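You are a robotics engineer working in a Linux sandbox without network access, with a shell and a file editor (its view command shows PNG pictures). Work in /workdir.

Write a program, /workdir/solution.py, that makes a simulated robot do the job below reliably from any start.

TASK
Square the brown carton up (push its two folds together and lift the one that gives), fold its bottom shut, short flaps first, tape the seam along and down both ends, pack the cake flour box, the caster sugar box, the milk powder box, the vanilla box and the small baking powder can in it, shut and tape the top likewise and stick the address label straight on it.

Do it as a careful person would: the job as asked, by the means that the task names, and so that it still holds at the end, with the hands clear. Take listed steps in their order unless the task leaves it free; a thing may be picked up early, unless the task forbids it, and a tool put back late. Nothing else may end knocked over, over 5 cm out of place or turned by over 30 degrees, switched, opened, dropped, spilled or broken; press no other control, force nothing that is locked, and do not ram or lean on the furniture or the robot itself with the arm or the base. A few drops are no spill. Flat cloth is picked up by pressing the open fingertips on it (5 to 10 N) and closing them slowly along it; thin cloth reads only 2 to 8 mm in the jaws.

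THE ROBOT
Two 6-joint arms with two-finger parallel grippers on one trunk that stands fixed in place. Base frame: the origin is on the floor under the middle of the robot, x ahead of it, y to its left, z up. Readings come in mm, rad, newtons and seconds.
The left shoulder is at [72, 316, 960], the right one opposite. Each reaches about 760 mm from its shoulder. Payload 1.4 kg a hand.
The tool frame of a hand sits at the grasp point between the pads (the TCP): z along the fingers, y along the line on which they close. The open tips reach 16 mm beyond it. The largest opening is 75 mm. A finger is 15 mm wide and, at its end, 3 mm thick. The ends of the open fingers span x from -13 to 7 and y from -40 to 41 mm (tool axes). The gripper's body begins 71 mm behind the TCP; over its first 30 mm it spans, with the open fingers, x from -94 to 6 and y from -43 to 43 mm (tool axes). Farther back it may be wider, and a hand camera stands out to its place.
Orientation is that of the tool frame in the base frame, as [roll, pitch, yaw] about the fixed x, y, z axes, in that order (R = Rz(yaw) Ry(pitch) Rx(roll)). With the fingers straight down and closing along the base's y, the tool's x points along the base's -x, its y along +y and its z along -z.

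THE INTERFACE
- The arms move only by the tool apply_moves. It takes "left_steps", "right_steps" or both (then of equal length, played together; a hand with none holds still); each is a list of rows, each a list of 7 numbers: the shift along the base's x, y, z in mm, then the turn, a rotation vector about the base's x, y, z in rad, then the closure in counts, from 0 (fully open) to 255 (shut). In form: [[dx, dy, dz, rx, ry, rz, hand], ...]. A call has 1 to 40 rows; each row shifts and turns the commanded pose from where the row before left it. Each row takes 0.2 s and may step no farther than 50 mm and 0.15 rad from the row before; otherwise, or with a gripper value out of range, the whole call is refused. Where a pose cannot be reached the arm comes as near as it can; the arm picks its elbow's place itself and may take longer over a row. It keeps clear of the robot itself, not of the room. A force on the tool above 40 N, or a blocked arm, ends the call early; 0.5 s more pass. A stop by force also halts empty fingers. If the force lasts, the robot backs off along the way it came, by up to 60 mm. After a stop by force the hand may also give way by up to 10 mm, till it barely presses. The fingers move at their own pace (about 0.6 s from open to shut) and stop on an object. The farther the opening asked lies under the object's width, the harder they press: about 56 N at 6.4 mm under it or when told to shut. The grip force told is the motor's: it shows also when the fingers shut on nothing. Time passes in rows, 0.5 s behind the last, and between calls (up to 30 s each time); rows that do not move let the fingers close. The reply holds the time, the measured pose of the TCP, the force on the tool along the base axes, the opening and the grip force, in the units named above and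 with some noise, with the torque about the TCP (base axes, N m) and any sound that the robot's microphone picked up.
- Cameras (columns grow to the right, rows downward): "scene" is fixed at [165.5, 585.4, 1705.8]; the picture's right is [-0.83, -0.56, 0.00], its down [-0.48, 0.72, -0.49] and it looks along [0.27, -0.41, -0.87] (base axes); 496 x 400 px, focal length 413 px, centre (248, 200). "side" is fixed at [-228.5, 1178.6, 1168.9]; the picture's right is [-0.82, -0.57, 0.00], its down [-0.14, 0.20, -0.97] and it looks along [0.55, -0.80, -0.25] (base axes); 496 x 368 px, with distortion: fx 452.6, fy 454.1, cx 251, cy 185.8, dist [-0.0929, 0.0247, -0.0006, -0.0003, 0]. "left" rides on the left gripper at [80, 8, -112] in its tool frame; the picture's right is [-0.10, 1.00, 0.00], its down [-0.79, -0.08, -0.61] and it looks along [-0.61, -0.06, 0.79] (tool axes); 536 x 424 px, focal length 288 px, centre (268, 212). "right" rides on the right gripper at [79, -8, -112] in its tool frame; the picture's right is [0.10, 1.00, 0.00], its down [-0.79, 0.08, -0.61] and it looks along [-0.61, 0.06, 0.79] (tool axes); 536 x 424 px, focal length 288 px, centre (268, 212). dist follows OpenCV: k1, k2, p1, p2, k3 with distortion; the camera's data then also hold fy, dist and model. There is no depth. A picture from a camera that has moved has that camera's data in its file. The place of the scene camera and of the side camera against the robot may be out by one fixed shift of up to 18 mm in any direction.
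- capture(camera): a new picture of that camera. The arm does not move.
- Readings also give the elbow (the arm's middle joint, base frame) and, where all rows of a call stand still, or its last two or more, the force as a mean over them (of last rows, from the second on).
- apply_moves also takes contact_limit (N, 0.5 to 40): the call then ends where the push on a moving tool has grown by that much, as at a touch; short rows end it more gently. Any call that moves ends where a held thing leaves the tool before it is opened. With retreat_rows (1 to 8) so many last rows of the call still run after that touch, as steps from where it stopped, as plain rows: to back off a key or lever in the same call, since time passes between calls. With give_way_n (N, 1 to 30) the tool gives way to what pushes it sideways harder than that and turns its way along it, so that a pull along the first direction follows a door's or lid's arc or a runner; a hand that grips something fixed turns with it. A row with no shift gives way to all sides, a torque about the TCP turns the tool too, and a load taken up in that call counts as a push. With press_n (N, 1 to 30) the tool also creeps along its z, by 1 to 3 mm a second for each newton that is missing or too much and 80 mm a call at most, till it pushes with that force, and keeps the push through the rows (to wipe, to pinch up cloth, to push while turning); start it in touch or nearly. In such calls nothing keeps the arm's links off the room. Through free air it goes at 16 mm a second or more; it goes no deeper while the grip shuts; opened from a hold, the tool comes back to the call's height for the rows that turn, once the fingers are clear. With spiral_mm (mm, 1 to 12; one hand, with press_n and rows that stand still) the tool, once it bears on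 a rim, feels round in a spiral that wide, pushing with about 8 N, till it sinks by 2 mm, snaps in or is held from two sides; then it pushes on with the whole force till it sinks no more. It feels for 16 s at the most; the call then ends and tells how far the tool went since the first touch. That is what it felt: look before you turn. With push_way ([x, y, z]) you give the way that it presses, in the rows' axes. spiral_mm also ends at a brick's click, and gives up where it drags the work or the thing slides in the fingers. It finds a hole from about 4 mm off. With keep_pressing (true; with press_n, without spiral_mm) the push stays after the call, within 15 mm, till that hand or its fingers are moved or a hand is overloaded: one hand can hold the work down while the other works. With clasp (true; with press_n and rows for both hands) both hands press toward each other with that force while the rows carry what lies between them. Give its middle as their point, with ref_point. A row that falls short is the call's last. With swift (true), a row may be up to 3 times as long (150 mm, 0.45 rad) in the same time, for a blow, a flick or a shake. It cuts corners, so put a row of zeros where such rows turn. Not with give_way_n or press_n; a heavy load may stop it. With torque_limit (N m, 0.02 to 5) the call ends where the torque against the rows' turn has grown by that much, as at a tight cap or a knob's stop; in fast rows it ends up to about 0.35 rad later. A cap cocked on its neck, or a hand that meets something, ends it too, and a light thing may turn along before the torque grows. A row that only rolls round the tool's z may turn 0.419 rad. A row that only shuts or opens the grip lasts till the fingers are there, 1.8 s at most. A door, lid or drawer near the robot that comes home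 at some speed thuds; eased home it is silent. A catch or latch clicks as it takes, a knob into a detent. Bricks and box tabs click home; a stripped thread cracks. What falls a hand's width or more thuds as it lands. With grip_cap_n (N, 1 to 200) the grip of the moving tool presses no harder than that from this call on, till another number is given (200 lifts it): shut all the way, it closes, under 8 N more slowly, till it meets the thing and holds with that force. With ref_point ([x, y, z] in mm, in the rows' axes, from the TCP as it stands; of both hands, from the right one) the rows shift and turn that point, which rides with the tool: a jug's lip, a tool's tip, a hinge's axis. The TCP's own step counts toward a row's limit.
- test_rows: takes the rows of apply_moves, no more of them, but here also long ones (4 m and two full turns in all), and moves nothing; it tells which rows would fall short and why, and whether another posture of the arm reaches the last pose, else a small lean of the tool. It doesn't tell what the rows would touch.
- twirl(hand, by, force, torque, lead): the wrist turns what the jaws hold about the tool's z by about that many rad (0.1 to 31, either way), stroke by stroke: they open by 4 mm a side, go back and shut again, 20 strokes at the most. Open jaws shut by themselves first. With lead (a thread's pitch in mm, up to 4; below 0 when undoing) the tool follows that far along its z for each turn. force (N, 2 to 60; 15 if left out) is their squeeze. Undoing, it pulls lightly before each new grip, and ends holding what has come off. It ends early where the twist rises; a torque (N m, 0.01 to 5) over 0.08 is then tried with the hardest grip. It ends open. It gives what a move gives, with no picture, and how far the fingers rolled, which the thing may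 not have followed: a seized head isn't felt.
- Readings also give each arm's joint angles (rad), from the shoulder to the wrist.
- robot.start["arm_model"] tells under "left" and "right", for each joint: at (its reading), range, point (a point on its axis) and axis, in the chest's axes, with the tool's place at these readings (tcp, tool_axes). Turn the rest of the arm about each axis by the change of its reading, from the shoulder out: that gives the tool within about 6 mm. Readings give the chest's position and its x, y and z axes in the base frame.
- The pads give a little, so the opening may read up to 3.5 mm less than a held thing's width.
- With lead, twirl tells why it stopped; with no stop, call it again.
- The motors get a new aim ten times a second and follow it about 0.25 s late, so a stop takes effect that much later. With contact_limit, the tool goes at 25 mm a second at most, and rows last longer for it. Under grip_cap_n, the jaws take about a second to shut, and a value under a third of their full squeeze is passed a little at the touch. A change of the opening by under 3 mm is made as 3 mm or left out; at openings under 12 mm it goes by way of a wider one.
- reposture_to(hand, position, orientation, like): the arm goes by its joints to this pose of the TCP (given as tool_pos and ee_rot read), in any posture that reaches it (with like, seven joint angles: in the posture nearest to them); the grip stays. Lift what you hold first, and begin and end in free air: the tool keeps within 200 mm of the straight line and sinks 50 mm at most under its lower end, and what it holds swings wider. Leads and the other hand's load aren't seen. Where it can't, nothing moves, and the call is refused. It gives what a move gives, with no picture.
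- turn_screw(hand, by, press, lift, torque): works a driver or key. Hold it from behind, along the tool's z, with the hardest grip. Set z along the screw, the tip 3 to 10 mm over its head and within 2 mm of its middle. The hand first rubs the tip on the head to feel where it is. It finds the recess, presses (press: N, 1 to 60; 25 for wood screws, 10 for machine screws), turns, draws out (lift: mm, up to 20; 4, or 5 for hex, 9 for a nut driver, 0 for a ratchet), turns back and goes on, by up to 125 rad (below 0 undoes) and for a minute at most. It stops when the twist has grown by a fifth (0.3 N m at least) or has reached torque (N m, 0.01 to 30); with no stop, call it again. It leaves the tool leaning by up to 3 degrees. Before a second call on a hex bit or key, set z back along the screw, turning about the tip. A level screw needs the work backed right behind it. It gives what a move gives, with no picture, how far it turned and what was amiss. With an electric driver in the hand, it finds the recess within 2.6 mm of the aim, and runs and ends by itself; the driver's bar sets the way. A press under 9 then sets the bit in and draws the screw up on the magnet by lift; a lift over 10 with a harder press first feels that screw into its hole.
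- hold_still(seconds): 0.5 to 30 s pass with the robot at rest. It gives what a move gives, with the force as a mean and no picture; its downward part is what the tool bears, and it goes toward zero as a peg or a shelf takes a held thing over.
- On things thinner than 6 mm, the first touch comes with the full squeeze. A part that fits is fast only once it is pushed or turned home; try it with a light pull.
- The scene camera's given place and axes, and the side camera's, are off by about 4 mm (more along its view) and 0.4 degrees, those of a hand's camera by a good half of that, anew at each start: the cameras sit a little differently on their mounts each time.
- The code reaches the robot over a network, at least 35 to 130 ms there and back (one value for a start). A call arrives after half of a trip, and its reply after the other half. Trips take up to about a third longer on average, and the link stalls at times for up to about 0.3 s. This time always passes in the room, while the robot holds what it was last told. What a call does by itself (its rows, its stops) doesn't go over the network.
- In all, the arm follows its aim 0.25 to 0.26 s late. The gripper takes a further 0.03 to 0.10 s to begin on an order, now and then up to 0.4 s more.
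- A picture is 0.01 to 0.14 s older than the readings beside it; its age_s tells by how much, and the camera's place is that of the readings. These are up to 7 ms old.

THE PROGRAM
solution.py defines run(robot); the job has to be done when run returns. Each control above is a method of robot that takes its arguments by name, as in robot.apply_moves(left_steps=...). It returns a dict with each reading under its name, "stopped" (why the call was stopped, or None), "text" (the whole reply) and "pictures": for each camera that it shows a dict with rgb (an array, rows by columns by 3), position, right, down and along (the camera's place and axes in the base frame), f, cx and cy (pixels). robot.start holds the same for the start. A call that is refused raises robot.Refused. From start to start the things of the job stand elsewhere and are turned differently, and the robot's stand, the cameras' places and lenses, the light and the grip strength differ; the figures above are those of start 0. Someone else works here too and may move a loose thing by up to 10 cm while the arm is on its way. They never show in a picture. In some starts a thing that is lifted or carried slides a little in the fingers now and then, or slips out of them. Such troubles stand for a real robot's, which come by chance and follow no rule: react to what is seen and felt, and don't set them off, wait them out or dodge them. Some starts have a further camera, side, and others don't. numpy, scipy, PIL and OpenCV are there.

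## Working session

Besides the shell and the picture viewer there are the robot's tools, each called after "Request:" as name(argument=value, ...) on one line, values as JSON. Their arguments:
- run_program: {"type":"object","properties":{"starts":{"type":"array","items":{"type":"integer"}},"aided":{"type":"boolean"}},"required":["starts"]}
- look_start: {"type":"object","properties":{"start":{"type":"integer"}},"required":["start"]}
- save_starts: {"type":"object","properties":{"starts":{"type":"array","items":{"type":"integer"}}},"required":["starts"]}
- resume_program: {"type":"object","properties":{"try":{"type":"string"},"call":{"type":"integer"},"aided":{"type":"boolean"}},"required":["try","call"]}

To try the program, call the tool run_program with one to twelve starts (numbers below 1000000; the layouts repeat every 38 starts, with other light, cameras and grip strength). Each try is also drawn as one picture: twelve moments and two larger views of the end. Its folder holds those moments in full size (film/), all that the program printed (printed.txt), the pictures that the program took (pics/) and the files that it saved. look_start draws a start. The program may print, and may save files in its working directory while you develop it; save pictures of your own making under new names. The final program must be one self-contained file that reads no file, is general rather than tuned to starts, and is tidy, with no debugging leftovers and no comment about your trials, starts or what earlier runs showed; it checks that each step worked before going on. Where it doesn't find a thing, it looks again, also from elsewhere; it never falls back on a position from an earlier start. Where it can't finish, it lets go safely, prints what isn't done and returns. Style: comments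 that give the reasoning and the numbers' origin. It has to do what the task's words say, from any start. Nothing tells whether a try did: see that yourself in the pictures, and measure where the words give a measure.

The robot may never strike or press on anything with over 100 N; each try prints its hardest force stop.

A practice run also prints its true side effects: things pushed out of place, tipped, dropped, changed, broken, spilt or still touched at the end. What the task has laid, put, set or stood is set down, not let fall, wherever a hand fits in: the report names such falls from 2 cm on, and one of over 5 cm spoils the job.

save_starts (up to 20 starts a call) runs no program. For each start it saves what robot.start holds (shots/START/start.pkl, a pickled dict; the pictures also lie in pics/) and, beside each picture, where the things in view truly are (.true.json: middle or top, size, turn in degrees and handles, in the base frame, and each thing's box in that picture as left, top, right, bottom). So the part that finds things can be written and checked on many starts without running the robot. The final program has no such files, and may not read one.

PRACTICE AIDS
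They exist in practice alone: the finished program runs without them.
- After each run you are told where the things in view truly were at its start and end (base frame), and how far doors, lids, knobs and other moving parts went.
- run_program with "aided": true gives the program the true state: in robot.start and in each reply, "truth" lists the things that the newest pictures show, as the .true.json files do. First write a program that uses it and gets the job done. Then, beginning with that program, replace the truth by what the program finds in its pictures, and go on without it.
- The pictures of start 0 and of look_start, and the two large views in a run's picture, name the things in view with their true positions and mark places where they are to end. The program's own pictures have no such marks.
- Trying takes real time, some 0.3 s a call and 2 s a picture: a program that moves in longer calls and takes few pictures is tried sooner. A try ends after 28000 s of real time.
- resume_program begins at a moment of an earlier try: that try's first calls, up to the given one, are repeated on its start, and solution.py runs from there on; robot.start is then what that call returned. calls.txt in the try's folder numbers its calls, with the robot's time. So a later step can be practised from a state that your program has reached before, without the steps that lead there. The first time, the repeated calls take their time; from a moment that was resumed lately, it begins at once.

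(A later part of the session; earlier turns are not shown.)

```bash
cd /workdir && cat src/k_move.py src/l_pack.py src/m_label.py src/z_run.py
```

```text
# ----------------------------------------------------------------------------------------------
# Moving the erect carton with two fingertips: sliding it, turning it round, and turning it over.
# ----------------------------------------------------------------------------------------------
POKE_TURNS = [pointing(tilt, toward, roll) for tilt in range(0, 61, 15) for toward in range(0, 360 if tilt else 1, 30) for roll in range(0, 360, 30)]


def pokes(job, hand, spots):
    """The smoothest run of poses that keeps a fingertip on the spots (point, normal, carton), for as many as can be reached."""
    fixed, layers, total, last = job.room.boxes(but=(CARTON,)), [], None, None
    for p, normal, carton in spots:
        options, boxes = [], fixed + carton.boxes()
        for pose in (touching(p, normal, R) for R in POKE_TURNS if R[:, 2] @ normal < 0.1):
            q, room = joints_for(hand, *pose, job.arm[hand].offset)
            if room > 0.1 and (last is None or np.linalg.norm(last - q * JOINT_LEVER, axis=1).min() < 260):
                # The farther from the touch, the more room is asked for.
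                balls = arm_balls(hand, q, 0)
                far = np.linalg.norm(balls[:, :3] - p, axis=1)
                gap = gaps((balls + np.outer(np.minimum(0.12 * far, 16), (0, 0, 0, 1)))[far > 26], boxes).min()
                if gap > 0:
                    options.append((pose, q * JOINT_LEVER, 60 * max(0, 0.4 - room) + 6 * max(0, 4 - gap)))
        if not options:
            break
        poses, postures, costs = zip(*options)
        sums = np.zeros((len(poses), 1)) if last is None else total + (cdist(postures, last) / 20) ** 2
        total, last = sums.min(1) + costs, np.array(postures)
        layers.append((poses, sums.argmin(1)))
    way, k = [], layers and total.argmin()
    for poses, before in reversed(layers):
        way.insert(0, poses[k])
        k = before[k]
    return way


def push_along(job, states, spot, force, slack):
    """Take the carton through these states by two opposite fingertips; spot(carton) is the right one's (point, normal).

    Returns the plan, cut short where an arm's reach ends, as (states, stage(k, gap, force)).
    """
    spots = {RIGHT: [(*spot(state), state) for state in states]}
    spots[LEFT] = [(state.p + (p - state.p) * [-1, -1, 1], -normal, state) for p, normal, state in spots[RIGHT]]
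    ways = {hand: pokes(job, hand, spots[hand]) for hand in SIDE}
    count = min(map(len, ways.values()))

    def stage(k, gap, push=0.0):
        return {hand: (*shifted(ways[hand][k], gap * spots[hand][k][1]), -push * spots[hand][k][1]) for hand in SIDE}

    def act():
        for arm in job.arm.values():
            arm.grip, arm.touch = SHUT, TIP
        job.approach({hand: pose[:2] for hand, pose in stage(0, 20).items()})
        job.lead_both(stage(0, -slack), speed=40, wait=1)
        job.lead_both(*(stage(k, -slack, force) for k in range(count)), speed=60, wait=2)
        job.lead_both(stage(count - 1, 0), stage(count - 1, 22), speed=50)
        job.locate(CARTON, states[count - 1])

    return count, act


def on_the_way(carton, goal, turn, count):
    return [carton.put(*(carton.p + share * (goal.p - carton.p))[:2], azimuth(carton.along) + share * turn) for share in np.linspace(0, 1, count)]


def slide_carton(job, goal):
    """Clasp it by the middles of its end walls, and drag it."""
    states = on_the_way(job.carton, goal, azimuth(goal.along) - azimuth(job.carton.along), 4)
    count, act = push_along(job, states, lambda state: (state.p - (LONG / 2 + CARD) * state.along + 5 * Z, -state.along), 7, 4)
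    require(count > 1, "the fingers cannot get at the carton's ends")
    act()


def turning_stroke(job, goal, most):
    """Push two opposite walls near their ends: that turns the carton anticlockwise about its middle."""
    carton, plans = job.carton, []
    for wall in WALLS:
        def spot(state, wall=wall):
            middle, normal, _, width = state.wall(wall)
            return middle + CARD * normal + (width / 2 - 22) * cross(Z, normal) + 22 * Z, normal

        # The right fingertip can follow its spot from the side near the robot round to the far side.
        start = azimuth(spot(carton)[0] - carton.p)
        turn = min(most, (-28 if wall in SIDE else -2) - start)
        if start > -135 and turn > 5:
            states = on_the_way(carton, goal, turn, int(turn / 14) + 2)
            count, act = push_along(job, states, spot, 0, 0)
            plans.append((turn * (count - 1) / (len(states) - 1), act))
    turn, act = max(plans, key=lambda plan: plan[0], default=(0, None))
    require(turn > 5, "the fingers cannot get at the carton's corners")
    act()


def turn_carton(job, goal, about):
    """Turn the carton anticlockwise, by about so many degrees, till its seam lies as the goal's does."""
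    def missing():
        return (azimuth(goal.along) + 180 - azimuth(job.carton.along) + 45) % 360 - 45

    for _ in range(6):
        if missing() < 9:
            return job.note(CARTON, job.carton.ends_swapped())
        job.attempt("turn the carton round", lambda: turning_stroke(job, goal, missing()), lambda: job.locate(CARTON), lambda: missing() < 9)
    raise Trouble("could not turn the carton round")


def arrange(job, works):
    """See to it that the carton stands where these works can be done."""
    for _ in range(2):
        if not job.suits(works, job.carton) and job.rigid:
            slide_carton(job, job.standing_place(works, job.carton))


def clasp_stages(carton, tilts, heights, gap):
    """Both fingertips 42 mm under the carton's middle, and lifted by so much."""
    return [{hand: end_clasp(hand, carton.p + (height - 42) * Z, carton.along, gap, tilt) for hand, tilt in zip(SIDE, tilts)} for height in heights]


CLASP_TILTS = ((20, 34), (20, 45), (34, 34), (10, 45))
CLASP = Work(lambda carton, tilts: clasp_stages(carton, tilts, (0,), 24) + clasp_stages(carton, tilts, (87,), 0), CLASP_TILTS)
UNCLASP = Work(lambda carton, tilts: clasp_stages(carton, tilts, (89,), 24) + clasp_stages(carton, tilts, (158,), 0), CLASP_TILTS)


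def turn_over(job):
    """Lifted by two fingertips under its centre of gravity, the carton swings over between them by itself."""
    arrange(job, [CLASP])
    carton = job.carton
    after = carton.at(carton.p, rot(carton.along, 180) @ carton.R).faces_swapped().resting()
    goal = job.standing_place([UNCLASP, *OPENING, *PACKING], after, range(100, 131, 5))
    (tilts,) = job.choose(Work(lambda state, tilts: CLASP.stages(state, tilts) + UNCLASP.stages(goal, tilts), CLASP_TILTS))
    # 4 mm off the middle toward the robot, so that it tips away from the robot.
    start, end = carton.p - 4 * carton.away, goal.p + 12 * goal.away

    def stage(share, away, height, gap=-3.0, force=5.0):
        along = rot(Z, min(share / 0.6, 1) * (azimuth(goal.along) - azimuth(carton.along))) @ carton.along
        p = vec(*(start + share * (end - start))[:2], TABLE + height) + away * cross(along, Z)
        return {hand: (*end_clasp(hand, p, along, gap, tilt), force * (0.12 * Z - SIDE[hand] * along)) for hand, tilt in zip(SIDE, tilts)}

    low = carton.p[2] - 42 - TABLE
    for arm in job.arm.values():
        arm.grip, arm.touch = SHUT, TIP
    job.approach({hand: pose[:2] for hand, pose in stage(0, 0, low, 24).items()})
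    job.lead_both(stage(0, 0, low, -5, 0), speed=40, wait=1)
    job.lead_both(stage(0, 0, low), speed=40, wait=2)
    job.lead_both(stage(0, 8, 112), speed=40)
    # Slowly, for nothing damps the swing. Its corners clear the table when the fingertips are 170 mm up.
    job.lead_both(stage(0.3, 0, 140), stage(0.6, -15, 170), speed=14, wait=8)
    job.note(CARTON, goal)
    for away, height in ((-22, 140), (-10, 118), (0, 99)):
        job.lead_both(stage(1, away, height), speed=25, wait=2)
    job.lead_both(stage(1, 0, 101, 0, 0), stage(1, 0, 101, 25, 0), speed=50)
    job.locate(CARTON, goal)
# ----------------------------------------------------------------------------------------------
# Packing. The hand is 200 mm long with its camera, so the flaps are first bent out of its way.
# ----------------------------------------------------------------------------------------------
def spreading(carton, hand, tilt, angle, gap=0.0, height=0.0, force=0.0):
    """The left fingertip inside the far flap, the right one inside the near flap."""
    wall = FAR if hand == LEFT else NEAR
    (crease, way, _), inward = carton.flap(wall, angle), -carton.wall(wall)[1]
    R = rot(cross(Z, inward), -10) @ from_the_end(hand, carton.along, tilt)
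    return *touching(crease + 52 * way + gap * inward + height * Z, inward, R), -force * inward


SPREAD = {hand: Work(lambda carton, tilt, hand=hand: [{hand: spreading(carton, hand, tilt, 0, 15, 45)}, {hand: spreading(carton, hand, tilt, -22)}],
                     (33, 40)) for hand in SIDE}
SPLAY = Work(lambda carton, *tilts: [{hand: shifted(short_flap_splay(carton, hand, angle, tilt, gap), height * Z) for hand, tilt in zip(SIDE, tilts)}
                                     for angle, gap, height in ((0, 20, 45), (-62, 0, 0))], (12, 24), (26, 38, 14))
OPENING = [*SPREAD.values(), SPLAY]


def spread_long_flaps(job):
    """Leaning in ever so little, they would jam the short flaps."""
    arrange(job, SPREAD.values())
    carton, tilts = job.carton, {hand: job.choose(SPREAD[hand])[0] for hand in SIDE}

    def stage(angle, *more):
        return {hand: spreading(carton, hand, tilts[hand], angle, *more) for hand in SIDE}

    for arm in job.arm.values():
        arm.grip, arm.touch = SHUT, TIP
    job.approach({hand: pose[:2] for hand, pose in stage(None, 15, 45).items()})
    job.lead_both(stage(None, 15), stage(None, 6), stage(-22, 0, 0, 6), speed=60, wait=2)
    job.pause(CREEP / 2)
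    job.lead_both(stage(None, 4), stage(None, 8, 45), speed=70)
    job.locate(CARTON, carton.folded(near=-8, far=-8))
    require(max(job.carton.flaps[UP, NEAR], job.carton.flaps[UP, FAR]) < 1, "a long flap still leans in")


def splay_short_flaps(job):
    """Their stop is at 45 degrees, and they come back to 25; the soft arms are aimed well beyond."""
    arrange(job, [SPLAY])
    carton, tilts = job.carton, dict(zip(SIDE, job.choose(SPLAY)))

    def stage(angle, gap=0.0, height=0.0):
        return {hand: shifted(short_flap_splay(carton, hand, angle, tilts[hand], gap), height * Z) for hand in SIDE}

    job.approach(stage(None, 20, 45))
    job.lead_both(stage(None, 16), *map(stage, np.linspace(0, -62, 8)), speed=90, wait=2)
    job.pause(CREEP / 2)
    job.lead_both(stage(-44), stage(-25), stage(-25, 25, 30), speed=90)
    job.locate(CARTON, carton.folded(left=-24, right=-24))
    require(max(job.carton.flaps[UP, hand] for hand in SIDE) < -14, "a short flap is still in the way")


# Where the goods go, in this order: along the seam, away from the robot, and over the carton's floor.
# The boxes lie lengthwise in two rows with room for a finger between them; the can stands on the flour.
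SLOTS = {FLOUR: (-45, 36, 0), SUGAR: (-35, -37, 0), MILK: (59, -40, 0), VANILLA: (60, 40, 0), CAN: (-8, 38, 40)}
GOODS_GRIP = 16     # N: twenty times the heaviest box's weight, and gentle on card


def size_of(name):
    return GOODS[name].bulk[0].size


def slot(carton, name, lean=0.0):
    """A good in its place; leant, its top tips toward the carton's middle and it stands on its inner edge."""
    (along, away, height), size = SLOTS[name], size_of(name)
    middle = carton.p + along * carton.along + away * carton.away + (height + size[2] / 2 + CARD - HIGH / 2) * Z
    edge, tip = np.sign(away) * size[1] / 2 * carton.away + size[2] / 2 * Z, rot(carton.along, -np.sign(away) * lean)
    return GOODS[name].at(middle - edge + tip @ edge, tip @ np.column_stack([carton.along, -carton.away, Z]))


def goods_grasp(good, pitch, offset, depth=17.0):
    """Across the good's width, the tips so deep; pitched, so that the hand's body rises clear of the right flap."""
    return good.p + good.R @ vec(offset, 0, good.bulk[0].size[2] / 2 + 16 - depth), good.R @ rot(Y, pitch) @ frame(-Z, x=X)


def lowering(carton, name, lean, grasp, heights):
    good = slot(carton, name, lean)
    return [shifted(goods_grasp(good, *grasp), min(height, 185 - SLOTS[name][2]) * good.R[:, 2]) for height in heights]


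PACKING = [Work(lambda carton, name=name: [{LEFT: pose} for pose in lowering(carton, name, 12, (25, 0), (0, 185))]) for name in SLOTS]


def way_in(job, name):
    """The lean, and the grasp's pitch and offset, that keep the hand farthest from the carton and what is in it."""
    boxes = job.carton.boxes() + [box for packed in job.packed for box in slot(job.carton, packed).boxes()]

    def score(choice):
        poses = lowering(job.carton, name, choice[0], choice[1:], (0, 25, 50, 80, 110, 185))
        gap = min(gaps(arm_balls(LEFT, joints_for(LEFT, *pose)[0], size_of(name)[1] + 6), boxes).min() for pose in poses[:-1])
        return min(gap, 8) - 0.05 * choice[0] - 0.1 * choice[2] + 300 * min(0, *(job.arm[LEFT].room(pose) - 0.05 for pose in poses))

    return max(product((10, 14, 18), range(30, 4, -5), (0,) if name == CAN else (0, 12, 22)), key=score)


def picking(good, pitch, offset, turn, cant):
    """Poses at a good, and before and over it. A hand that is canted sideways reaches farther; the good then tips into line."""
    good = good.changed(vec(0, 0, 0, 0, 0, turn))
    pose, tip = goods_grasp(good, pitch, offset), rot(good.R[:, 0], cant)
    grasp = with_point(pose[0] + pose[1] @ TIP, tip @ pose[1])
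    return grasp, shifted(grasp, 32 * tip[:, 2]), shifted(grasp, 42 * tip[:, 2] + 15 * Z)


def take_good(job, name, pitch, offset):
    """Lift a good off the tray, and return how deep the fingertips have it."""
    arm, size, good = job.arm[LEFT], size_of(name), job.things[name]

    def score(choice):
        turn, cant, spare = choice
        stages = [{LEFT: pose} for pose in picking(good, pitch, offset, turn, cant)]
        return min(EASY, job.ease(stages, (name, "tray", "table"), size[1] + spare)) + spare / 4 - abs(cant) / 4

    turn, cant, spare = max(product(range(0, 360, 20 if name == CAN else 180), (0, -7, 7, -14, 14, -20, 20), (22, 14)), key=score)
    grasp, before, over = picking(good, pitch, offset, turn, cant)
    arm.grip = jaws(size[1] + spare)
    job.approach({LEFT: over}, name)
    job.lead(LEFT, before, wait=1)
    job.settle(LEFT, tries=2)
    job.lead(LEFT, grasp, speed=60, wait=1)
    job.grip({LEFT: SHUT}, wait=6, grip_cap_n=GOODS_GRIP)
    require(abs(arm.width + 1 - size[1]) < 4, "the fingers missed it")
    depth = 17 + size[1] / 2 * sind(abs(cant))
    held = Box(*hold_of(job.forget(name), goods_grasp(good, pitch, offset, depth)), size)
    arm.held, arm.load = np.column_stack([held.corners(), np.full(8, 4)]), (size.prod() / 170000, held.p)
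    job.lead(LEFT, before, over, speed=100)
    return depth


def pack(job, name):
    arrange(job, [PACKING[list(SLOTS).index(name)]])
    arm, size, (lean, pitch, offset) = job.arm[LEFT], size_of(name), way_in(job, name)
    depth = take_good(job, name, pitch, offset)
    high, low, down, clear = lowering(job.carton, name, lean, (pitch, offset, depth), (185, 25, -1, 175))
    job.approach({LEFT: high})
    job.lead(LEFT, low, speed=90, wait=1)
    job.settle(LEFT, tries=1)
    job.lead(LEFT, down, speed=40, wait=1)
    arm.held, arm.load = None, (0.0, 0 * Z)
    job.grip({LEFT: jaws(size[1] + 9)}, wait=3)
    job.lead(LEFT, clear, speed=100, grip_cap_n=200)
    job.packed.append(name)
    job.locate(CARTON)


def pack_goods(job):
    def look_again():
        job.locate(CARTON)

    job.attempt("spread the long flaps", lambda: spread_long_flaps(job), look_again)
    job.attempt("splay the short flaps", lambda: splay_short_flaps(job), look_again)
    for name in SLOTS:
        job.attempt(f"pack the {name}", lambda: pack(job, name), lambda: job.locate(name, hands=[LEFT]))
# ----------------------------------------------------------------------------------------------
# The label. As the leaflet shows it: lengthwise on one long flap, centred, from the edge to the seam.
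# ----------------------------------------------------------------------------------------------
LABEL_LENGTH, LABEL_BITE = 114.0, 12.0    # deeper than that, the jaws would catch the feeder's peel bar


def label_pinch(label, skew, pitch):
    """The jaws over and under the label's free end."""
    return with_point(label.p + label.R @ vec(LABEL_BITE - LABEL_LENGTH / 2, 0, 1), label.R @ rot(Z, skew) @ rot(Y, pitch) @ frame(X, y=Z))


def label_place(carton):
    """On the long flap to the right, its free end toward the robot."""
    along = carton.along * np.sign(carton.along[0])
    return LABEL.at(carton.top + 36 * cross(along, Z), np.column_stack([along, cross(Z, along), Z]))


def laying(carton, hold, back, height):
    """The hand with the label's far end dipped by 25 degrees, the pinched end so far back from its place and over it."""
    place = label_place(carton)
    R = place.R @ rot(Y, 25) @ hold.T
    return with_point(place.p + place.R @ vec(LABEL_BITE - LABEL_LENGTH / 2 - back, 0, height), R)


def label_press(carton, tilt, along, height):
    place = label_place(carton)
    return touching(place.p + place.R @ vec(along, 0, height), Z, pointing(tilt, azimuth(place.p - vec(60, -300, 0))))


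# The far end touches first; then the hand comes down on an arc about it, opens a little and draws back.
LAYING_ARC = (-18, 85), (-16, 52), (-7, 35), (-2, 20), (0, 6)
DRAWING_BACK = (12, 9), (40, 10), (60, 50)


def stick_label(job):
    label, arm = job.locate(ADDRESS, hands=[RIGHT]), job.arm[RIGHT]
    pinching = Work(lambda thing, skew, pitch: [{RIGHT: shifted(label_pinch(thing, skew, pitch), by)} for by in
                                                (0 * Z, -42 * thing.R @ rot(Z, skew) @ X, 100 * Z - 30 * thing.R[:, 0])],
                    (15, 8, 0), (35, 45, 55), touches=(ADDRESS, LABEL_FEEDER), width=36)
    skew, pitch = job.choose(pinching, label)
    pinch, way = label_pinch(label, skew, pitch), label.R @ rot(Z, skew) @ X
    hold = pinch[1].T @ label.R
    laying_work = Work(lambda carton: [{RIGHT: laying(carton, hold, *place)} for place in LAYING_ARC[::4] + DRAWING_BACK[1:]])
    pressing = Work(lambda carton, tilt: [{RIGHT: label_press(carton, tilt, along, height)} for along, height in ((-45, 0), (45, 0), (0, 40))], (20, 32, 44))
    if not job.suits([laying_work, pressing], job.carton):
        goal = job.standing_place([laying_work, pressing], job.carton, range(25, 81, 5))
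        turn_carton(job, goal, 100)
    carton = job.carton
    arm.grip = jaws(36)
    job.approach({RIGHT: shifted(pinch, -42 * way)}, ADDRESS)
    job.lead(RIGHT, pinch, speed=40, wait=1)
    job.grip({RIGHT: SHUT}, wait=5)
    require(arm.width < 2, "the fingers caught the feeder")
    job.forget(ADDRESS)
    arm.held = carried(np.array(list(product((-50, 0, 50), (-30, 30), (-8,), (16.0,)))), *hold_of(label, pinch))
    job.lead(RIGHT, *(shifted(pinch, height * Z - back * way) for height, back in ((12, 10), (52, 30), (100, 30))), speed=35)
    job.travel({RIGHT: laying(carton, hold, *LAYING_ARC[0])})
    job.settle(RIGHT, tries=2)
    job.lead(RIGHT, *(laying(carton, hold, *place) for place in LAYING_ARC[1:]), speed=30, wait=1)
    job.grip({RIGHT: jaws(10)}, wait=4)
    arm.held = None
    job.lead(RIGHT, *(laying(carton, hold, *place) for place in DRAWING_BACK), speed=30)
    (tilt,) = job.choose(pressing)
    arm.grip, arm.touch = SHUT, TIP
    job.approach({RIGHT: label_press(carton, tilt, 0, 40)})
    for along in (38, 0, -38):
        job.lead(RIGHT, *((*label_press(carton, tilt, along, height), -force * Z) for height, force in ((15, 0), (-2, 0), (-2, 7))), speed=40, wait=3)
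        job.lead(RIGHT, (*label_press(carton, tilt, along, 0), 0 * Z), label_press(carton, tilt, along, 15), speed=60)
    job.lead(RIGHT, label_press(carton, tilt, -38, 40))
    job.locate(CARTON)
# ----------------------------------------------------------------------------------------------
# The job from beginning to end.
# ----------------------------------------------------------------------------------------------
def get_gun_ready(job):
    job.attempt("turn the tape gun", lambda: ready_gun(job), lambda: job.locate(TAPE_GUN, hands=[RIGHT]))


def erect_carton(job):
    job.attempt("square the carton up", lambda: square_up(job), lambda: find_lying(job, job.carton.skew), lambda: is_square(job.carton))


def stand_carton(job):
    job.attempt("stand the carton up", lambda: stand_up(job), lambda: job.locate(CARTON))


def shut_bottom(job):
    fold_shut(job, 166)


def tape_bottom(job):
    tape_seam(job, [CLASP])
    job.rigid = True


def set_upright(job):
    job.attempt("turn the carton over", lambda: turn_over(job), lambda: job.locate(CARTON))


def shut_top(job):
    arrange(job, [*SHUTTING, HOLD_SHORT_FLAPS, *TAPING])
    fold_shut(job, 140)


def tape_top(job):
    tape_seam(job, [])


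def label_top(job):
    stick_label(job)


def put_gun_back(job):
    job.attempt("put the tape gun back", lambda: slide_gun(job, job.gun_home), lambda: job.locate(TAPE_GUN, hands=[RIGHT]),
                lambda: gun_lies_at(job.things[TAPE_GUN], job.gun_home))


STEPS = [("finding the things", look_round), ("readying the tape gun", get_gun_ready), ("squaring the carton up", erect_carton),
         ("standing it up", stand_carton), ("folding the bottom shut", shut_bottom), ("taping the bottom", tape_bottom),
         ("turning the carton over", set_upright), ("packing", pack_goods), ("folding the top shut", shut_top),
         ("taping the top", tape_top), ("sticking the label on", label_top), ("putting the tape gun back", put_gun_back)]


def run(robot):
    job = Job(robot)
    for k, (_, step) in enumerate(STEPS):
        try:
            step(job)
        except Trouble as trouble:
            print(f"Stopped: {trouble}. Not done: {', '.join(name for name, _ in STEPS[k:])}.")
            break
    job.withdraw()
    job.travel(PARKED)
```

```bash
cd /workdir && cat src/c_sight.py && cat dev.py && cat stub.sh lg.sh
```

```text
# ----------------------------------------------------------------------------------------------
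# Seeing: a thing of known shape is laid over the pictures so that its edges fall on theirs.
# ----------------------------------------------------------------------------------------------
# The twelve edges of a unit cube: their ends, and the normals of the two faces that meet there.
CUBE_FACES = np.array([[a * u, b * v] for u, v in ((Y, Z), (Z, X), (X, Y)) for a, b in product((-1, 1), repeat=2)])
CUBE_ENDS = np.array([[(u + v + s * cross(u, v)) / 2 for s in (-1, 1)] for u, v in CUBE_FACES])


def box_edges(boxes):
    return (np.vstack([box.p + (CUBE_ENDS * box.size) @ box.R.T for box in boxes] + [np.zeros((0, 2, 3))]),
            np.vstack([CUBE_FACES @ box.R.T for box in boxes] + [np.zeros((0, 2, 3))]))


def ring_edges(middle, radius, facing):
    """A level circle as edges of some 6 mm; facing is 1 for a top's rim and -1 for a foot's."""
    count = int(radius)
    angles = np.linspace(0, 2 * np.pi, count + 1)
    out = np.column_stack([np.cos(angles), np.sin(angles), 0 * angles])
    rim = middle + radius / np.cos(np.pi / count) * out
    return np.stack([rim[:-1], rim[1:]], 1), np.stack([(out[:-1] + out[1:]) / 2, np.tile(facing * Z, (count, 1))], 1)


class Thing:
    """A rigid thing. In its own axes: boxes and rings that show as edges, and boxes for its bulk.

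    A coloured one has paint: its hue (degrees), its least saturation, and points that show them.
    """

    paint = None
    spread = (10, 10, 3, 0, 0, 6)    # how far a first guess of its figures (see changed) may be off

    def __init__(self, p, parts=(), rings=(), bulk=None, paint=None):
        self.p, self.R, self.parts, self.bulk, self.paint = vec(*p), np.eye(3), parts, bulk or parts, paint
        self.own_edges = [np.vstack(rows) for rows in zip(box_edges(parts), *(ring_edges(*ring) for ring in rings))]

    def but(self, **changes):
        other = copy(self)
        vars(other).update(changes)
        return other

    def at(self, p, R):
        return self.but(p=p, R=R)

    def changed(self, by):
        """Shifted by the first three figures (mm) and turned by the next three (degrees)."""
        return self.at(self.p + by[:3], turned(np.radians(by[3:6])) @ self.R)

    def placed(self, boxes):
        return [Box(self.p + self.R @ box.p, self.R @ box.R, box.size) for box in boxes]

    def boxes(self):
        return self.placed(self.bulk)

    def solids(self):
        return self.placed(self.parts)

    def edges(self):
        return self.p + self.own_edges[0] @ self.R.T, self.own_edges[1] @ self.R.T

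    def variants(self):
        return [self]

    def matched(self, views, others):
        return fitted(self, self.spread, views, others)

    def refined(self, views, corrected, others):
        return self, corrected


def crossed(starts, ends, boxes):
    """Which of the straight lines from starts to ends touch one of the boxes."""
    if not boxes:
        return np.zeros(len(starts), bool)
    axes, half = np.array([box.R for box in boxes]), np.array([box.size for box in boxes])[:, None] / 2
    start, way = (starts - np.array([box.p for box in boxes])[:, None]) @ axes, (ends - starts) @ axes + 1e-9
    low, high = (-half - start) / way, (half - start) / way
    enter, leave = np.minimum(low, high).max(2), np.maximum(low, high).min(2)
    return ((enter < leave) & (leave > 0) & (enter < 1)).any(0)


class Spots:
    """Points along a thing's edges, step mm apart, but for edges that lie flush with another face."""

    def __init__(self, thing, step=8.0, only=None):
        ends, faces = thing.edges()
        counts = np.round(np.linalg.norm(ends[:, 1] - ends[:, 0], axis=1) / step + 0.05).astype(int)
        counts = np.maximum(counts, np.linalg.norm(ends[:, 1] - ends[:, 0], axis=1) > 5)
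        if only is not None:
            counts *= np.isin(np.arange(len(counts)), only)
        edge = np.repeat(np.arange(len(counts)), counts)
        share = (np.arange(len(edge)) - (np.cumsum(counts) - counts)[edge] + 0.5) / counts[edge]
        points, self.solids = ends[edge, 0] + share[:, None] * (ends[edge, 1] - ends[edge, 0]), thing.solids()
        beyond = [points + 1.2 * faces[edge, k] - 0.6 * faces[edge, 1 - k] for k in (0, 1)]
        kept = ~(crossed(beyond[0], beyond[0], self.solids) | crossed(beyond[1], beyond[1], self.solids))
        self.edge, self.share, self.points, self.faces = edge[kept], share[kept, None], points[kept], faces[edge[kept]]
        self.along = ends[self.edge, 1] - ends[self.edge, 0]
        self.along /= np.linalg.norm(self.along, axis=1, keepdims=True)

    def on(self, thing):
        """The same points, on the thing as changed."""
        ends = thing.edges()[0][self.edge]
        return ends[:, 0] + self.share * (ends[:, 1] - ends[:, 0])

    def unhidden(self, view, others):
        facing = np.einsum("nki,ni->nk", self.faces, view.p - self.points).max(1) > 0
        return facing & ~crossed(self.points + 0.4 * self.faces.sum(1), view.p, self.solids + others)

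    def seen(self, view, others):
        """The numbers of the points that a picture shows, their pixels, and the edges' normals there."""
        pixels = view.project(self.points)
        which = np.flatnonzero(view.shows(pixels) & self.unhidden(view, others))
        along = view.project(self.points[which] + self.along[which]) - pixels[which]
        return which, pixels[which], along[:, ::-1] * [-1, 1] / (np.linalg.norm(along, axis=1, keepdims=True) + 1e-9)


def edge_strength(gradients, normals):
    """How clear an edge with these normals is (0 to 1); the table's grain makes about 0.02 a pixel."""
    x, y = normals[..., :1], normals[..., 1:]
    across, along = gradients[..., :3] * x + gradients[..., 3:] * y, gradients[..., 3:] * x - gradients[..., :3] * y
    steep = np.maximum(np.linalg.norm(across, axis=-1) - 1.5 * np.linalg.norm(along, axis=-1), 0)
    return steep / (steep + 0.035)


def nearest_edges(view, pixels, normals, reach):
    """For each pixel, how far along its normal the likeliest edge within about reach lies, and its strength."""
    offsets = np.arange(-np.ceil(2 * reach) - 1, np.ceil(2 * reach) + 1.1, 0.5 if reach < 2 else 1)
    lines, along = pixels[:, None] + offsets[:, None] * normals[:, None], normals[:, None, ::-1] * [-1, 1]
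    strength = edge_strength(sum(view.gradients_at(lines + k * along) for k in (-2, 0, 2)) / 3, normals[:, None])
    before, here, after = strength[:, :-2], strength[:, 1:-1], strength[:, 2:]
    peaks = here * (here >= before) * (here > after)
    best = np.arange(len(pixels)), (peaks * np.exp(-0.5 * (offsets[1:-1] / reach) ** 2)).argmax(1)
    between_steps = (after - before)[best] / np.maximum(2 * (2 * here - before - after)[best], 1e-6)
    return offsets[1:-1][best[1]] + np.clip(between_steps, -0.5, 0.5) * (offsets[1] - offsets[0]), peaks[best]


def support(thing, views, others, only=None, reach=1.2):
    """The summed strength of the pictures' edges that lie on the thing's, and the number of points seen."""
    spots, total, count = Spots(thing, only=only), 0.0, 0
    for view in views:
        _, pixels, normals = spots.seen(view, others)
        if len(pixels):
            offset, strength = nearest_edges(view, pixels, normals, reach)
            total, count = total + strength @ np.exp(-0.5 * (offset / reach) ** 2), count + len(pixels)
    return total, count


def edge_equations(thing, free, views, others, reach):
    """Normal matrix and gradient of the edges' misfit, over the thing's free figures and the cameras' poses."""
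    spots, count = Spots(thing), int(free.sum())
    slopes = np.stack([spots.on(thing.changed(0.1 * one)) - spots.points for one in np.eye(len(free))[free]], 2) / 0.1
    matrix, gradient = np.zeros((count + 6 * len(views),) * 2), np.zeros(count + 6 * len(views))
    for i, view in enumerate(views):
        which, pixels, normals = spots.seen(view, others)
        if len(which):
            offset, strength = nearest_edges(view, pixels, normals, reach)
            by_point, by_camera = (np.einsum("nk,nki->ni", normals, s) for s in pixel_slopes(view, spots.points[which]))
            rows = np.hstack([np.einsum("ni,nij->nj", by_point, slopes[which]), by_camera])
            weight = strength / (1 + (offset / reach) ** 2) / reach ** 2
            mine = np.r_[:count, count + 6 * i:count + 6 * i + 6]
            matrix[np.ix_(mine, mine)] += rows.T * weight @ rows
            gradient[mine] -= rows.T @ (weight * offset)
    return matrix, gradient


def fitted(thing, spread, views, others, reaches=(4, 3, 3, 2, 2, 1.5, 1.2, 1, 1)):
    """The thing moved onto the edges, and the pictures' poses with the play that this shows.

    spread tells by how much each of the thing's figures may be off.
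    """
    spread = np.asarray(spread, float)
    free, views = spread > 0, [copy(view) for view in views]
    stiffness = block_diag(np.diag(spread[free] ** -2), *(np.linalg.inv(view.doubt) for view in views))
    moved, count = np.zeros(len(stiffness)), int(free.sum())
    for reach in reaches:
        matrix, gradient = edge_equations(thing, free, views, others, reach)
        step = -np.linalg.solve(matrix + stiffness, gradient + stiffness @ moved)
        moved += step
        thing = thing.changed(np.eye(len(free))[free].T @ step[:count])
        for view, own in zip(views, step[count:].reshape(-1, 6)):
            view.p, view.R = view.p + own[:3], turned(own[3:]) @ view.R
    return thing, views


def paint_shown(thing, view, shifts=np.zeros((1, 3))):
    """For each shift, how far the picture has the thing's colour where it would then be (0 to 1)."""
    if thing.paint is None:
        return np.zeros(len(shifts))
    hue, saturation, points = thing.paint
    return view.coloured(view.project(thing.p + points @ thing.R.T + shifts[:, None]), hue, saturation).mean(1)


def likeliest(thing, views, shifts, turns, count):
    """The best few, with their scores, of all places that a thing takes by these shifts and turns (degrees) about the upright."""
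    scores = np.zeros((len(turns), len(shifts)))
    for k, turn in enumerate(turns):
        turned_thing = thing.changed(vec(0, 0, 0, 0, 0, turn))
        spots = Spots(turned_thing, 14.0)
        for view in views:
            which = spots.unhidden(view, [])
            points = spots.points[which] + shifts[:, None]
            middle = spots.points[which] + shifts.mean(0)
            along = view.project(middle + spots.along[which]) - view.project(middle)
            scores[k] += view.near_edges(view.project(points), np.arctan2(along[:, 1], along[:, 0])).sum(1)
            scores[k] += 0.6 * len(middle) * paint_shown(turned_thing, view, shifts)
    found = []
    for _ in range(count):
        k, j = np.unravel_index(scores.argmax(), scores.shape)
        found.append((scores[k, j], thing.changed(np.r_[shifts[j], 0, 0, turns[k]])))
        scores[np.ix_(np.abs(turns - turns[k]) < 7, np.linalg.norm(shifts - shifts[j], axis=1) < 14)] = -np.inf
    return found


def grid(ahead, across, step):
    """Level shifts of up to so many mm ahead or back, and to either side."""
    return np.array(list(product(*(step * np.arange(-int(far / step), int(far / step) + 1) for far in (ahead, across)), [0.0])))


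def merit(thing, views, others):
    """How well the pictures bear a thing out. Chance gives up to 0.4 or so; little in view counts as little."""
    total, seen = np.transpose([support(thing, [view], others) for view in views])
    colour = seen @ [paint_shown(thing, view)[0] for view in views]
    return (total.sum() if thing.paint is None else 0.6 * total.sum() + 0.7 * colour) / (seen.sum() + 15)


def found(thing, views, others, shifts, turns, count=3):
    """The best fit from among the likeliest places, and its merit."""
    guesses = [guess for variant in thing.variants() for guess in likeliest(variant, views, shifts, np.asarray(turns, float), count)]
    fits = [guess.matched(views, others) for _, guess in sorted(guesses, key=lambda pair: -pair[0])[:count]]
    best, corrected = max(fits, key=lambda fit: merit(*fit, others))
    best, corrected = best.refined(views, corrected, others)
    return best, merit(best, corrected, others)
# development harness: runs sol.STEPS with logging against the truth, checkpoints, saved views
import sys,pickle,os,glob,time,traceback
import numpy as np
np.set_printoptions(precision=1,suppress=True,linewidth=170)
import sol
from sol import *
KNOWN=('clock','left_','right_','chest','left joints allow','right joints allow','stops so far')
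OPT=dict(override=False,verbose=False,scene=False)
class Link:
    def __init__(s,robot,n=0): s.r=robot; s.start=robot.start; s.Refused=robot.Refused; s.n=n; s.truth={}; s.last={}; s.clock=robot.start.get('clock',0)
    def __getattr__(s,name):
        f=getattr(s.r,name)
        def call(**kw):
            try: r=f(**kw)
            except Exception as e: print('   ! refused',s.n,where(),str(e)[:200]); raise
            s.n+=1; s.clock=r.get('clock',s.clock)
            if name=='capture': s.last={t['name']:t for t in r.get('truth') or []}; s.truth.update(s.last)
            else:
                s.truth={}
                x=[l for l in r['text'].split('\n') if not l.startswith(KNOWN)]
                if x: print('   !',s.n,where(),' | '.join(x)[:200])
            return r
        return call
SKIP={'call','send','play','follow','lead','lead_both','shift','grip','travel','settle','pictures','locate','approach','look','confirm','where','_follow','_locate','_look','_confirm','<lambda>','<listcomp>','<dictcomp>','_require','require','_choose','choose','go'}
def where():
    f=sys._getframe(1)
    while f.f_back and f.f_code.co_name in SKIP: f=f.f_back
    return '%s:%d'%(f.f_code.co_name,f.f_lineno-f.f_code.co_firstlineno)
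FR=[np.zeros(3),np.eye(3)]
def to_arm(p): return FR[1]@vec(*p)+FR[0]
TNAME={CAN:'small baking powder can',TAPE_GUN:'red tape gun',**{n:n for n in (FLOUR,SUGAR,MILK,VANILLA,ADDRESS)}}
def fit_frame(job,T):
    P=[(vec(*T[t]['centre']),job.things[n].p,n) for n,t in TNAME.items() if t in T and n in job.things]
    if 'brown carton' in T: w=job.carton.wall(NEAR); P.append((vec(*T['brown carton']['centre']),w[0]+1.75*w[1],CARTON))
    r=lambda x:np.ravel([(rot(Z,x[2]+1e-9)@a-b)[:2]+x[:2] for a,b,_ in P])
    x=least_squares(r,np.zeros(3),loss='soft_l1').x; FR[:]=vec(*x[:2],0),rot(Z,x[2]+1e-9)
    print('frame',x,' '.join('%s(%.0f,%.0f)'%(p[2].split()[-2 if 'box' in p[2] else -1],*e) for p,e in zip(P,r(x).reshape(-1,2))))
def variants(c): return [c,c.ends_swapped(),c.faces_swapped(),c.faces_swapped().ends_swapped()]
WN={'front':NEAR,'back':FAR,'left':LEFT,'right':RIGHT}
def true_carton(T,guess):
    obs=[((UP if n.split()[3]=='bottom' else DOWN,WN[n.split()[2]]),to_arm(t['pivot']),FR[1]@vec(*t['axis']),t['now']) for n,t in T.items() if n.endswith('flap')]
    if len(obs)<2: return None
    w=[T['brown carton '+n]['now'] if n!='back wall' else 180-T['brown carton '+n]['now'] for n in ('left wall','right wall','back wall') if 'brown carton '+n in T]
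    best=None
    for k,g in enumerate(variants(guess)):
        c=g.but(skew=w[0] if w else g.skew,flaps={**g.flaps,**{o[0]:o[3] for o in obs}})
        def res(x):
            d=c.changed(x); o=[]
            for (e,wl),p,a,_ in obs:
                cr,way,n=d.flap(wl,0,e); o+=[cr+1.75*n-p,60*(cross(n,way)-a)]
            return np.r_[np.ravel(o),x[3:]*.005]
        s=least_squares(res,np.zeros(6)); cost=np.linalg.norm(s.x[3:])/57+np.abs(s.fun).max()/20
        if best is None or cost<best[0]:
            t=variants(c.changed(s.x))[k]; mark=variants(g.but(flaps={**dict.fromkeys(FLAPS,0),**{o[0]:1 for o in obs}}))[k]
            t.seen=[key for key in FLAPS if mark.flaps[key]]; t.has_skew=bool(w); t.res=np.abs(s.fun).max(); best=cost,t
    return best[1]
def true_thing(name,T,guess):
    if name==CARTON: return true_carton(T,guess)
    t=T.get(TNAME.get(name))
    if t:
        per=90 if name in(TAPE_GUN,ADDRESS) else 180; d=(t['yaw']+azimuth(FR[1][:,0])-azimuth(guess.R[:,0])+per/2)%per-per/2
        o=guess.at(to_arm(t['centre']),rot(Z,d+1e-9)@guess.R); o.tilt=t.get('tilt'); return o
def brief(c):
    if not isinstance(c,Carton): return '(%.0f,%.0f,%.0f) az%.0f'%(*c.p,azimuth(c.R[:,0]))
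    return '(%.0f,%.0f,%.0f) az%.0f sk%.0f '%(*c.p,azimuth(c.along),c.skew)+','.join('%.0f'%c.flaps[UP,w] for w in WALLS)
def differ(c,t):
    e=(c.p-t.p); r=np.degrees(rotvec(c.R@t.R.T))
    if not isinstance(c,Carton): return 'd(%.0f,%.0f,%.0f) yaw%.1f tilt%s'%(*e,r[2],t.tilt),np.abs(e[:2]).max()>9 or abs(r[2])>6
    f=[c.flaps[UP,w]-t.flaps[UP,w] if (UP,w) in t.seen else None for w in WALLS]
    low=[t.flaps[k] for k in t.seen if k[0]==DOWN and abs(t.flaps[k]-c.flaps[k])>5]
    return ('d(%.0f,%.0f,%.0f) r(%.0f,%.0f,%.1f) '%(*e,*r)+('sk%.0f '%(c.skew-t.skew) if t.has_skew else '')+','.join('?' if v is None else '%.0f'%v for v in f)+(' low%s'%low if low else ''),
            np.abs(e).max()>9 or abs(r[2])>4 or abs(c.skew-t.skew)>6 or max(abs(v or 0) for v in f)>9)
def bare(v):
    v=copy(v); v.__dict__={k:x for k,x in v.__dict__.items() if k not in('gradients','edge_maps')}; v.colour_maps={}; return v
VIEWS=[]
look0=Robot.look
def _look(s,hand):
    v=look0(s,hand); v.truth=s.link.last; v.n=s.link.n; v.tool=s.arm[hand].pose(); v.width=s.arm[hand].width; v.hold=s.hold; VIEWS.append(v); return v
Robot.look=_look
def record(kind,job,**k):
    things={n:t for n,t in job.things.items()}
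    pickle.dump(dict(views=[bare(v) for v in VIEWS],things=things,frame=list(FR),where=where(),**k),open('%s_%04d.pkl'%(kind,job.link.n),'wb'))
merit0=sol.merit; MER=[]
def _merit(*a): m=merit0(*a); MER.append(m); return m
sol.merit=_merit
locate0=Job.locate
def _locate(s,name,*g,**k):
    VIEWS.clear(); MER.clear(); guess=g[0] if g else s.things[name]; t0=time.process_time()
    try: c=locate0(s,name,*g,**k); err=None
    except Trouble as e: c,err=guess,e
    t1=time.process_time()-t0
    if OPT['scene']: s.link.capture(camera='scene')
    t=true_thing(name,s.link.truth,c); d,bad=differ(c,t) if t else ('',False)
    print('#%d %s %s %s m%.2f/%dv %.0fs %s%s'%(s.link.n,where(),name.split()[-2 if 'box' in name else -1],brief(c),max(MER or [0]),len(VIEWS),t1,d,' BAD' if bad or err else ''))
    record('loc',s,name=name,guesses=g or (guess,),result=c,true=t)
    if OPT['override'] and t and (bad or err):
        s.note(name,t); return t
    if err: raise err
    return c
Job.locate=_locate
confirm0=Job.confirm
def _confirm(s,name,*hands):
    VIEWS.clear(); MER.clear(); c=s.things[name]; err=None
    try: confirm0(s,name,*hands)
    except Trouble as e: err=e
    t=true_thing(name,s.link.truth,c); d,bad=differ(c,t) if t else ('',False)
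    if err or bad or OPT['verbose']: print('   c',s.link.n,where(),np.round(np.array(MER)*100),d,err or '')
    record('con',s,name=name,true=t,merit=list(MER))
    if err and not(OPT['override'] and not bad): raise err
Job.confirm=_confirm
follow0=Robot.follow
def _follow(s,paths,*a,**k):
    try: follow0(s,paths,*a,**k)
    finally:
        o=''
        for h in paths:
            m=s.arm[h]; p,R=m.pose(); o+=' %s%s e%s r%s F%s w%.1f'%(h[0],np.int32(np.round(m.point(m.touch))),np.int32(np.round(m.point(m.touch)-m.aim[0]-m.aim[1]@m.touch)),np.int32(np.round(np.degrees(rotvec(R@m.aim[1].T)))),np.int32(np.round(m.force)),m.width)
        print(s.link.n,where(),o,file=MOVES)
Robot.follow=_follow
choose0=Job.choose
def _choose(s,work,thing=None):
    e,c=s.best_choice(work,thing or s.carton)
    if e<3: print('   low',where(),c,round(e))
    return choose0(s,work,thing)
Job.choose=_choose
def save_ck(job,k):
    job.grip({h:a.grip for h,a in job.arm.items()},wait=1)
    d={a:b for a,b in job.__dict__.items() if a not in('link','reading')}
    pickle.dump((job.link.n,d,list(FR)),open('ck_%d.pkl'%k,'wb')); print('== ck%d call %d t%.0f'%(k,job.link.n,job.link.clock))
def begin(robot,frm=None,**opt):
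    global MOVES
    OPT.update(opt); sys.stdout=open('log.txt','w',buffering=1); MOVES=open('moves.txt','w',buffering=1)
    if frm is None: return Job(Link(robot)),0
    run_,k=frm; n,d,fr=pickle.load(open(glob.glob(f'/workdir/runs/{run_}*')[0]+f'/ck_{k}.pkl','rb')); FR[:]=fr
    L=Link(robot,n); L.start=pickle.load(open('/workdir/shots/0/start.pkl','rb')); job=Job(L); job.__dict__.update(d); job.reading=robot.start
    for h,a in job.arm.items():
        old=a.read_pose[0]; a.read(robot.start); assert np.linalg.norm(old-a.read_pose[0])<8,'RESUME MISMATCH'
    return job,k
def main(robot,frm=None,upto=99,steps=None,**opt):
    job,k0=begin(robot,frm,**opt)
    for k,(name,step) in enumerate(STEPS):
        if k<k0 or k>=upto or (steps and k not in steps): continue
        t=time.process_time(); VIEWS.clear(); MER.clear()
        try: step(job)
        except Exception as e:
            print('FAILED',name,repr(e),[f'{f.name}:{f.lineno}' for f in traceback.extract_tb(sys.exc_info()[2])][1:]); job.link.capture(camera='scene'); break
        finally:
            if k==0:
                T={t['name']:t for t in robot.start.get('truth',[])}
                for v in VIEWS: T.update(v.truth)
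                if T and CARTON in job.things: fit_frame(job,T)
                record('survey',job); print('edge',job.table_edge,'views',len(VIEWS),'carton',CARTON in job.things and brief(job.carton))
        print('-- %s cpu %.0fs'%(name,time.process_time()-t),end=' '); save_ck(job,k+1)
    return job
cd /workdir; python3 build.py
cat > solution.py <<E
import sys; sys.path.insert(0,'/workdir')
from dev import *
def run(robot): main(robot,$1)
E
python3 -c "import solution" && echo ok
for d in /workdir/runs/$1_start${2:-*}; do echo "=== $(basename $d)"; cat $d/log.txt | cut -c1-${W:-230}; done
```

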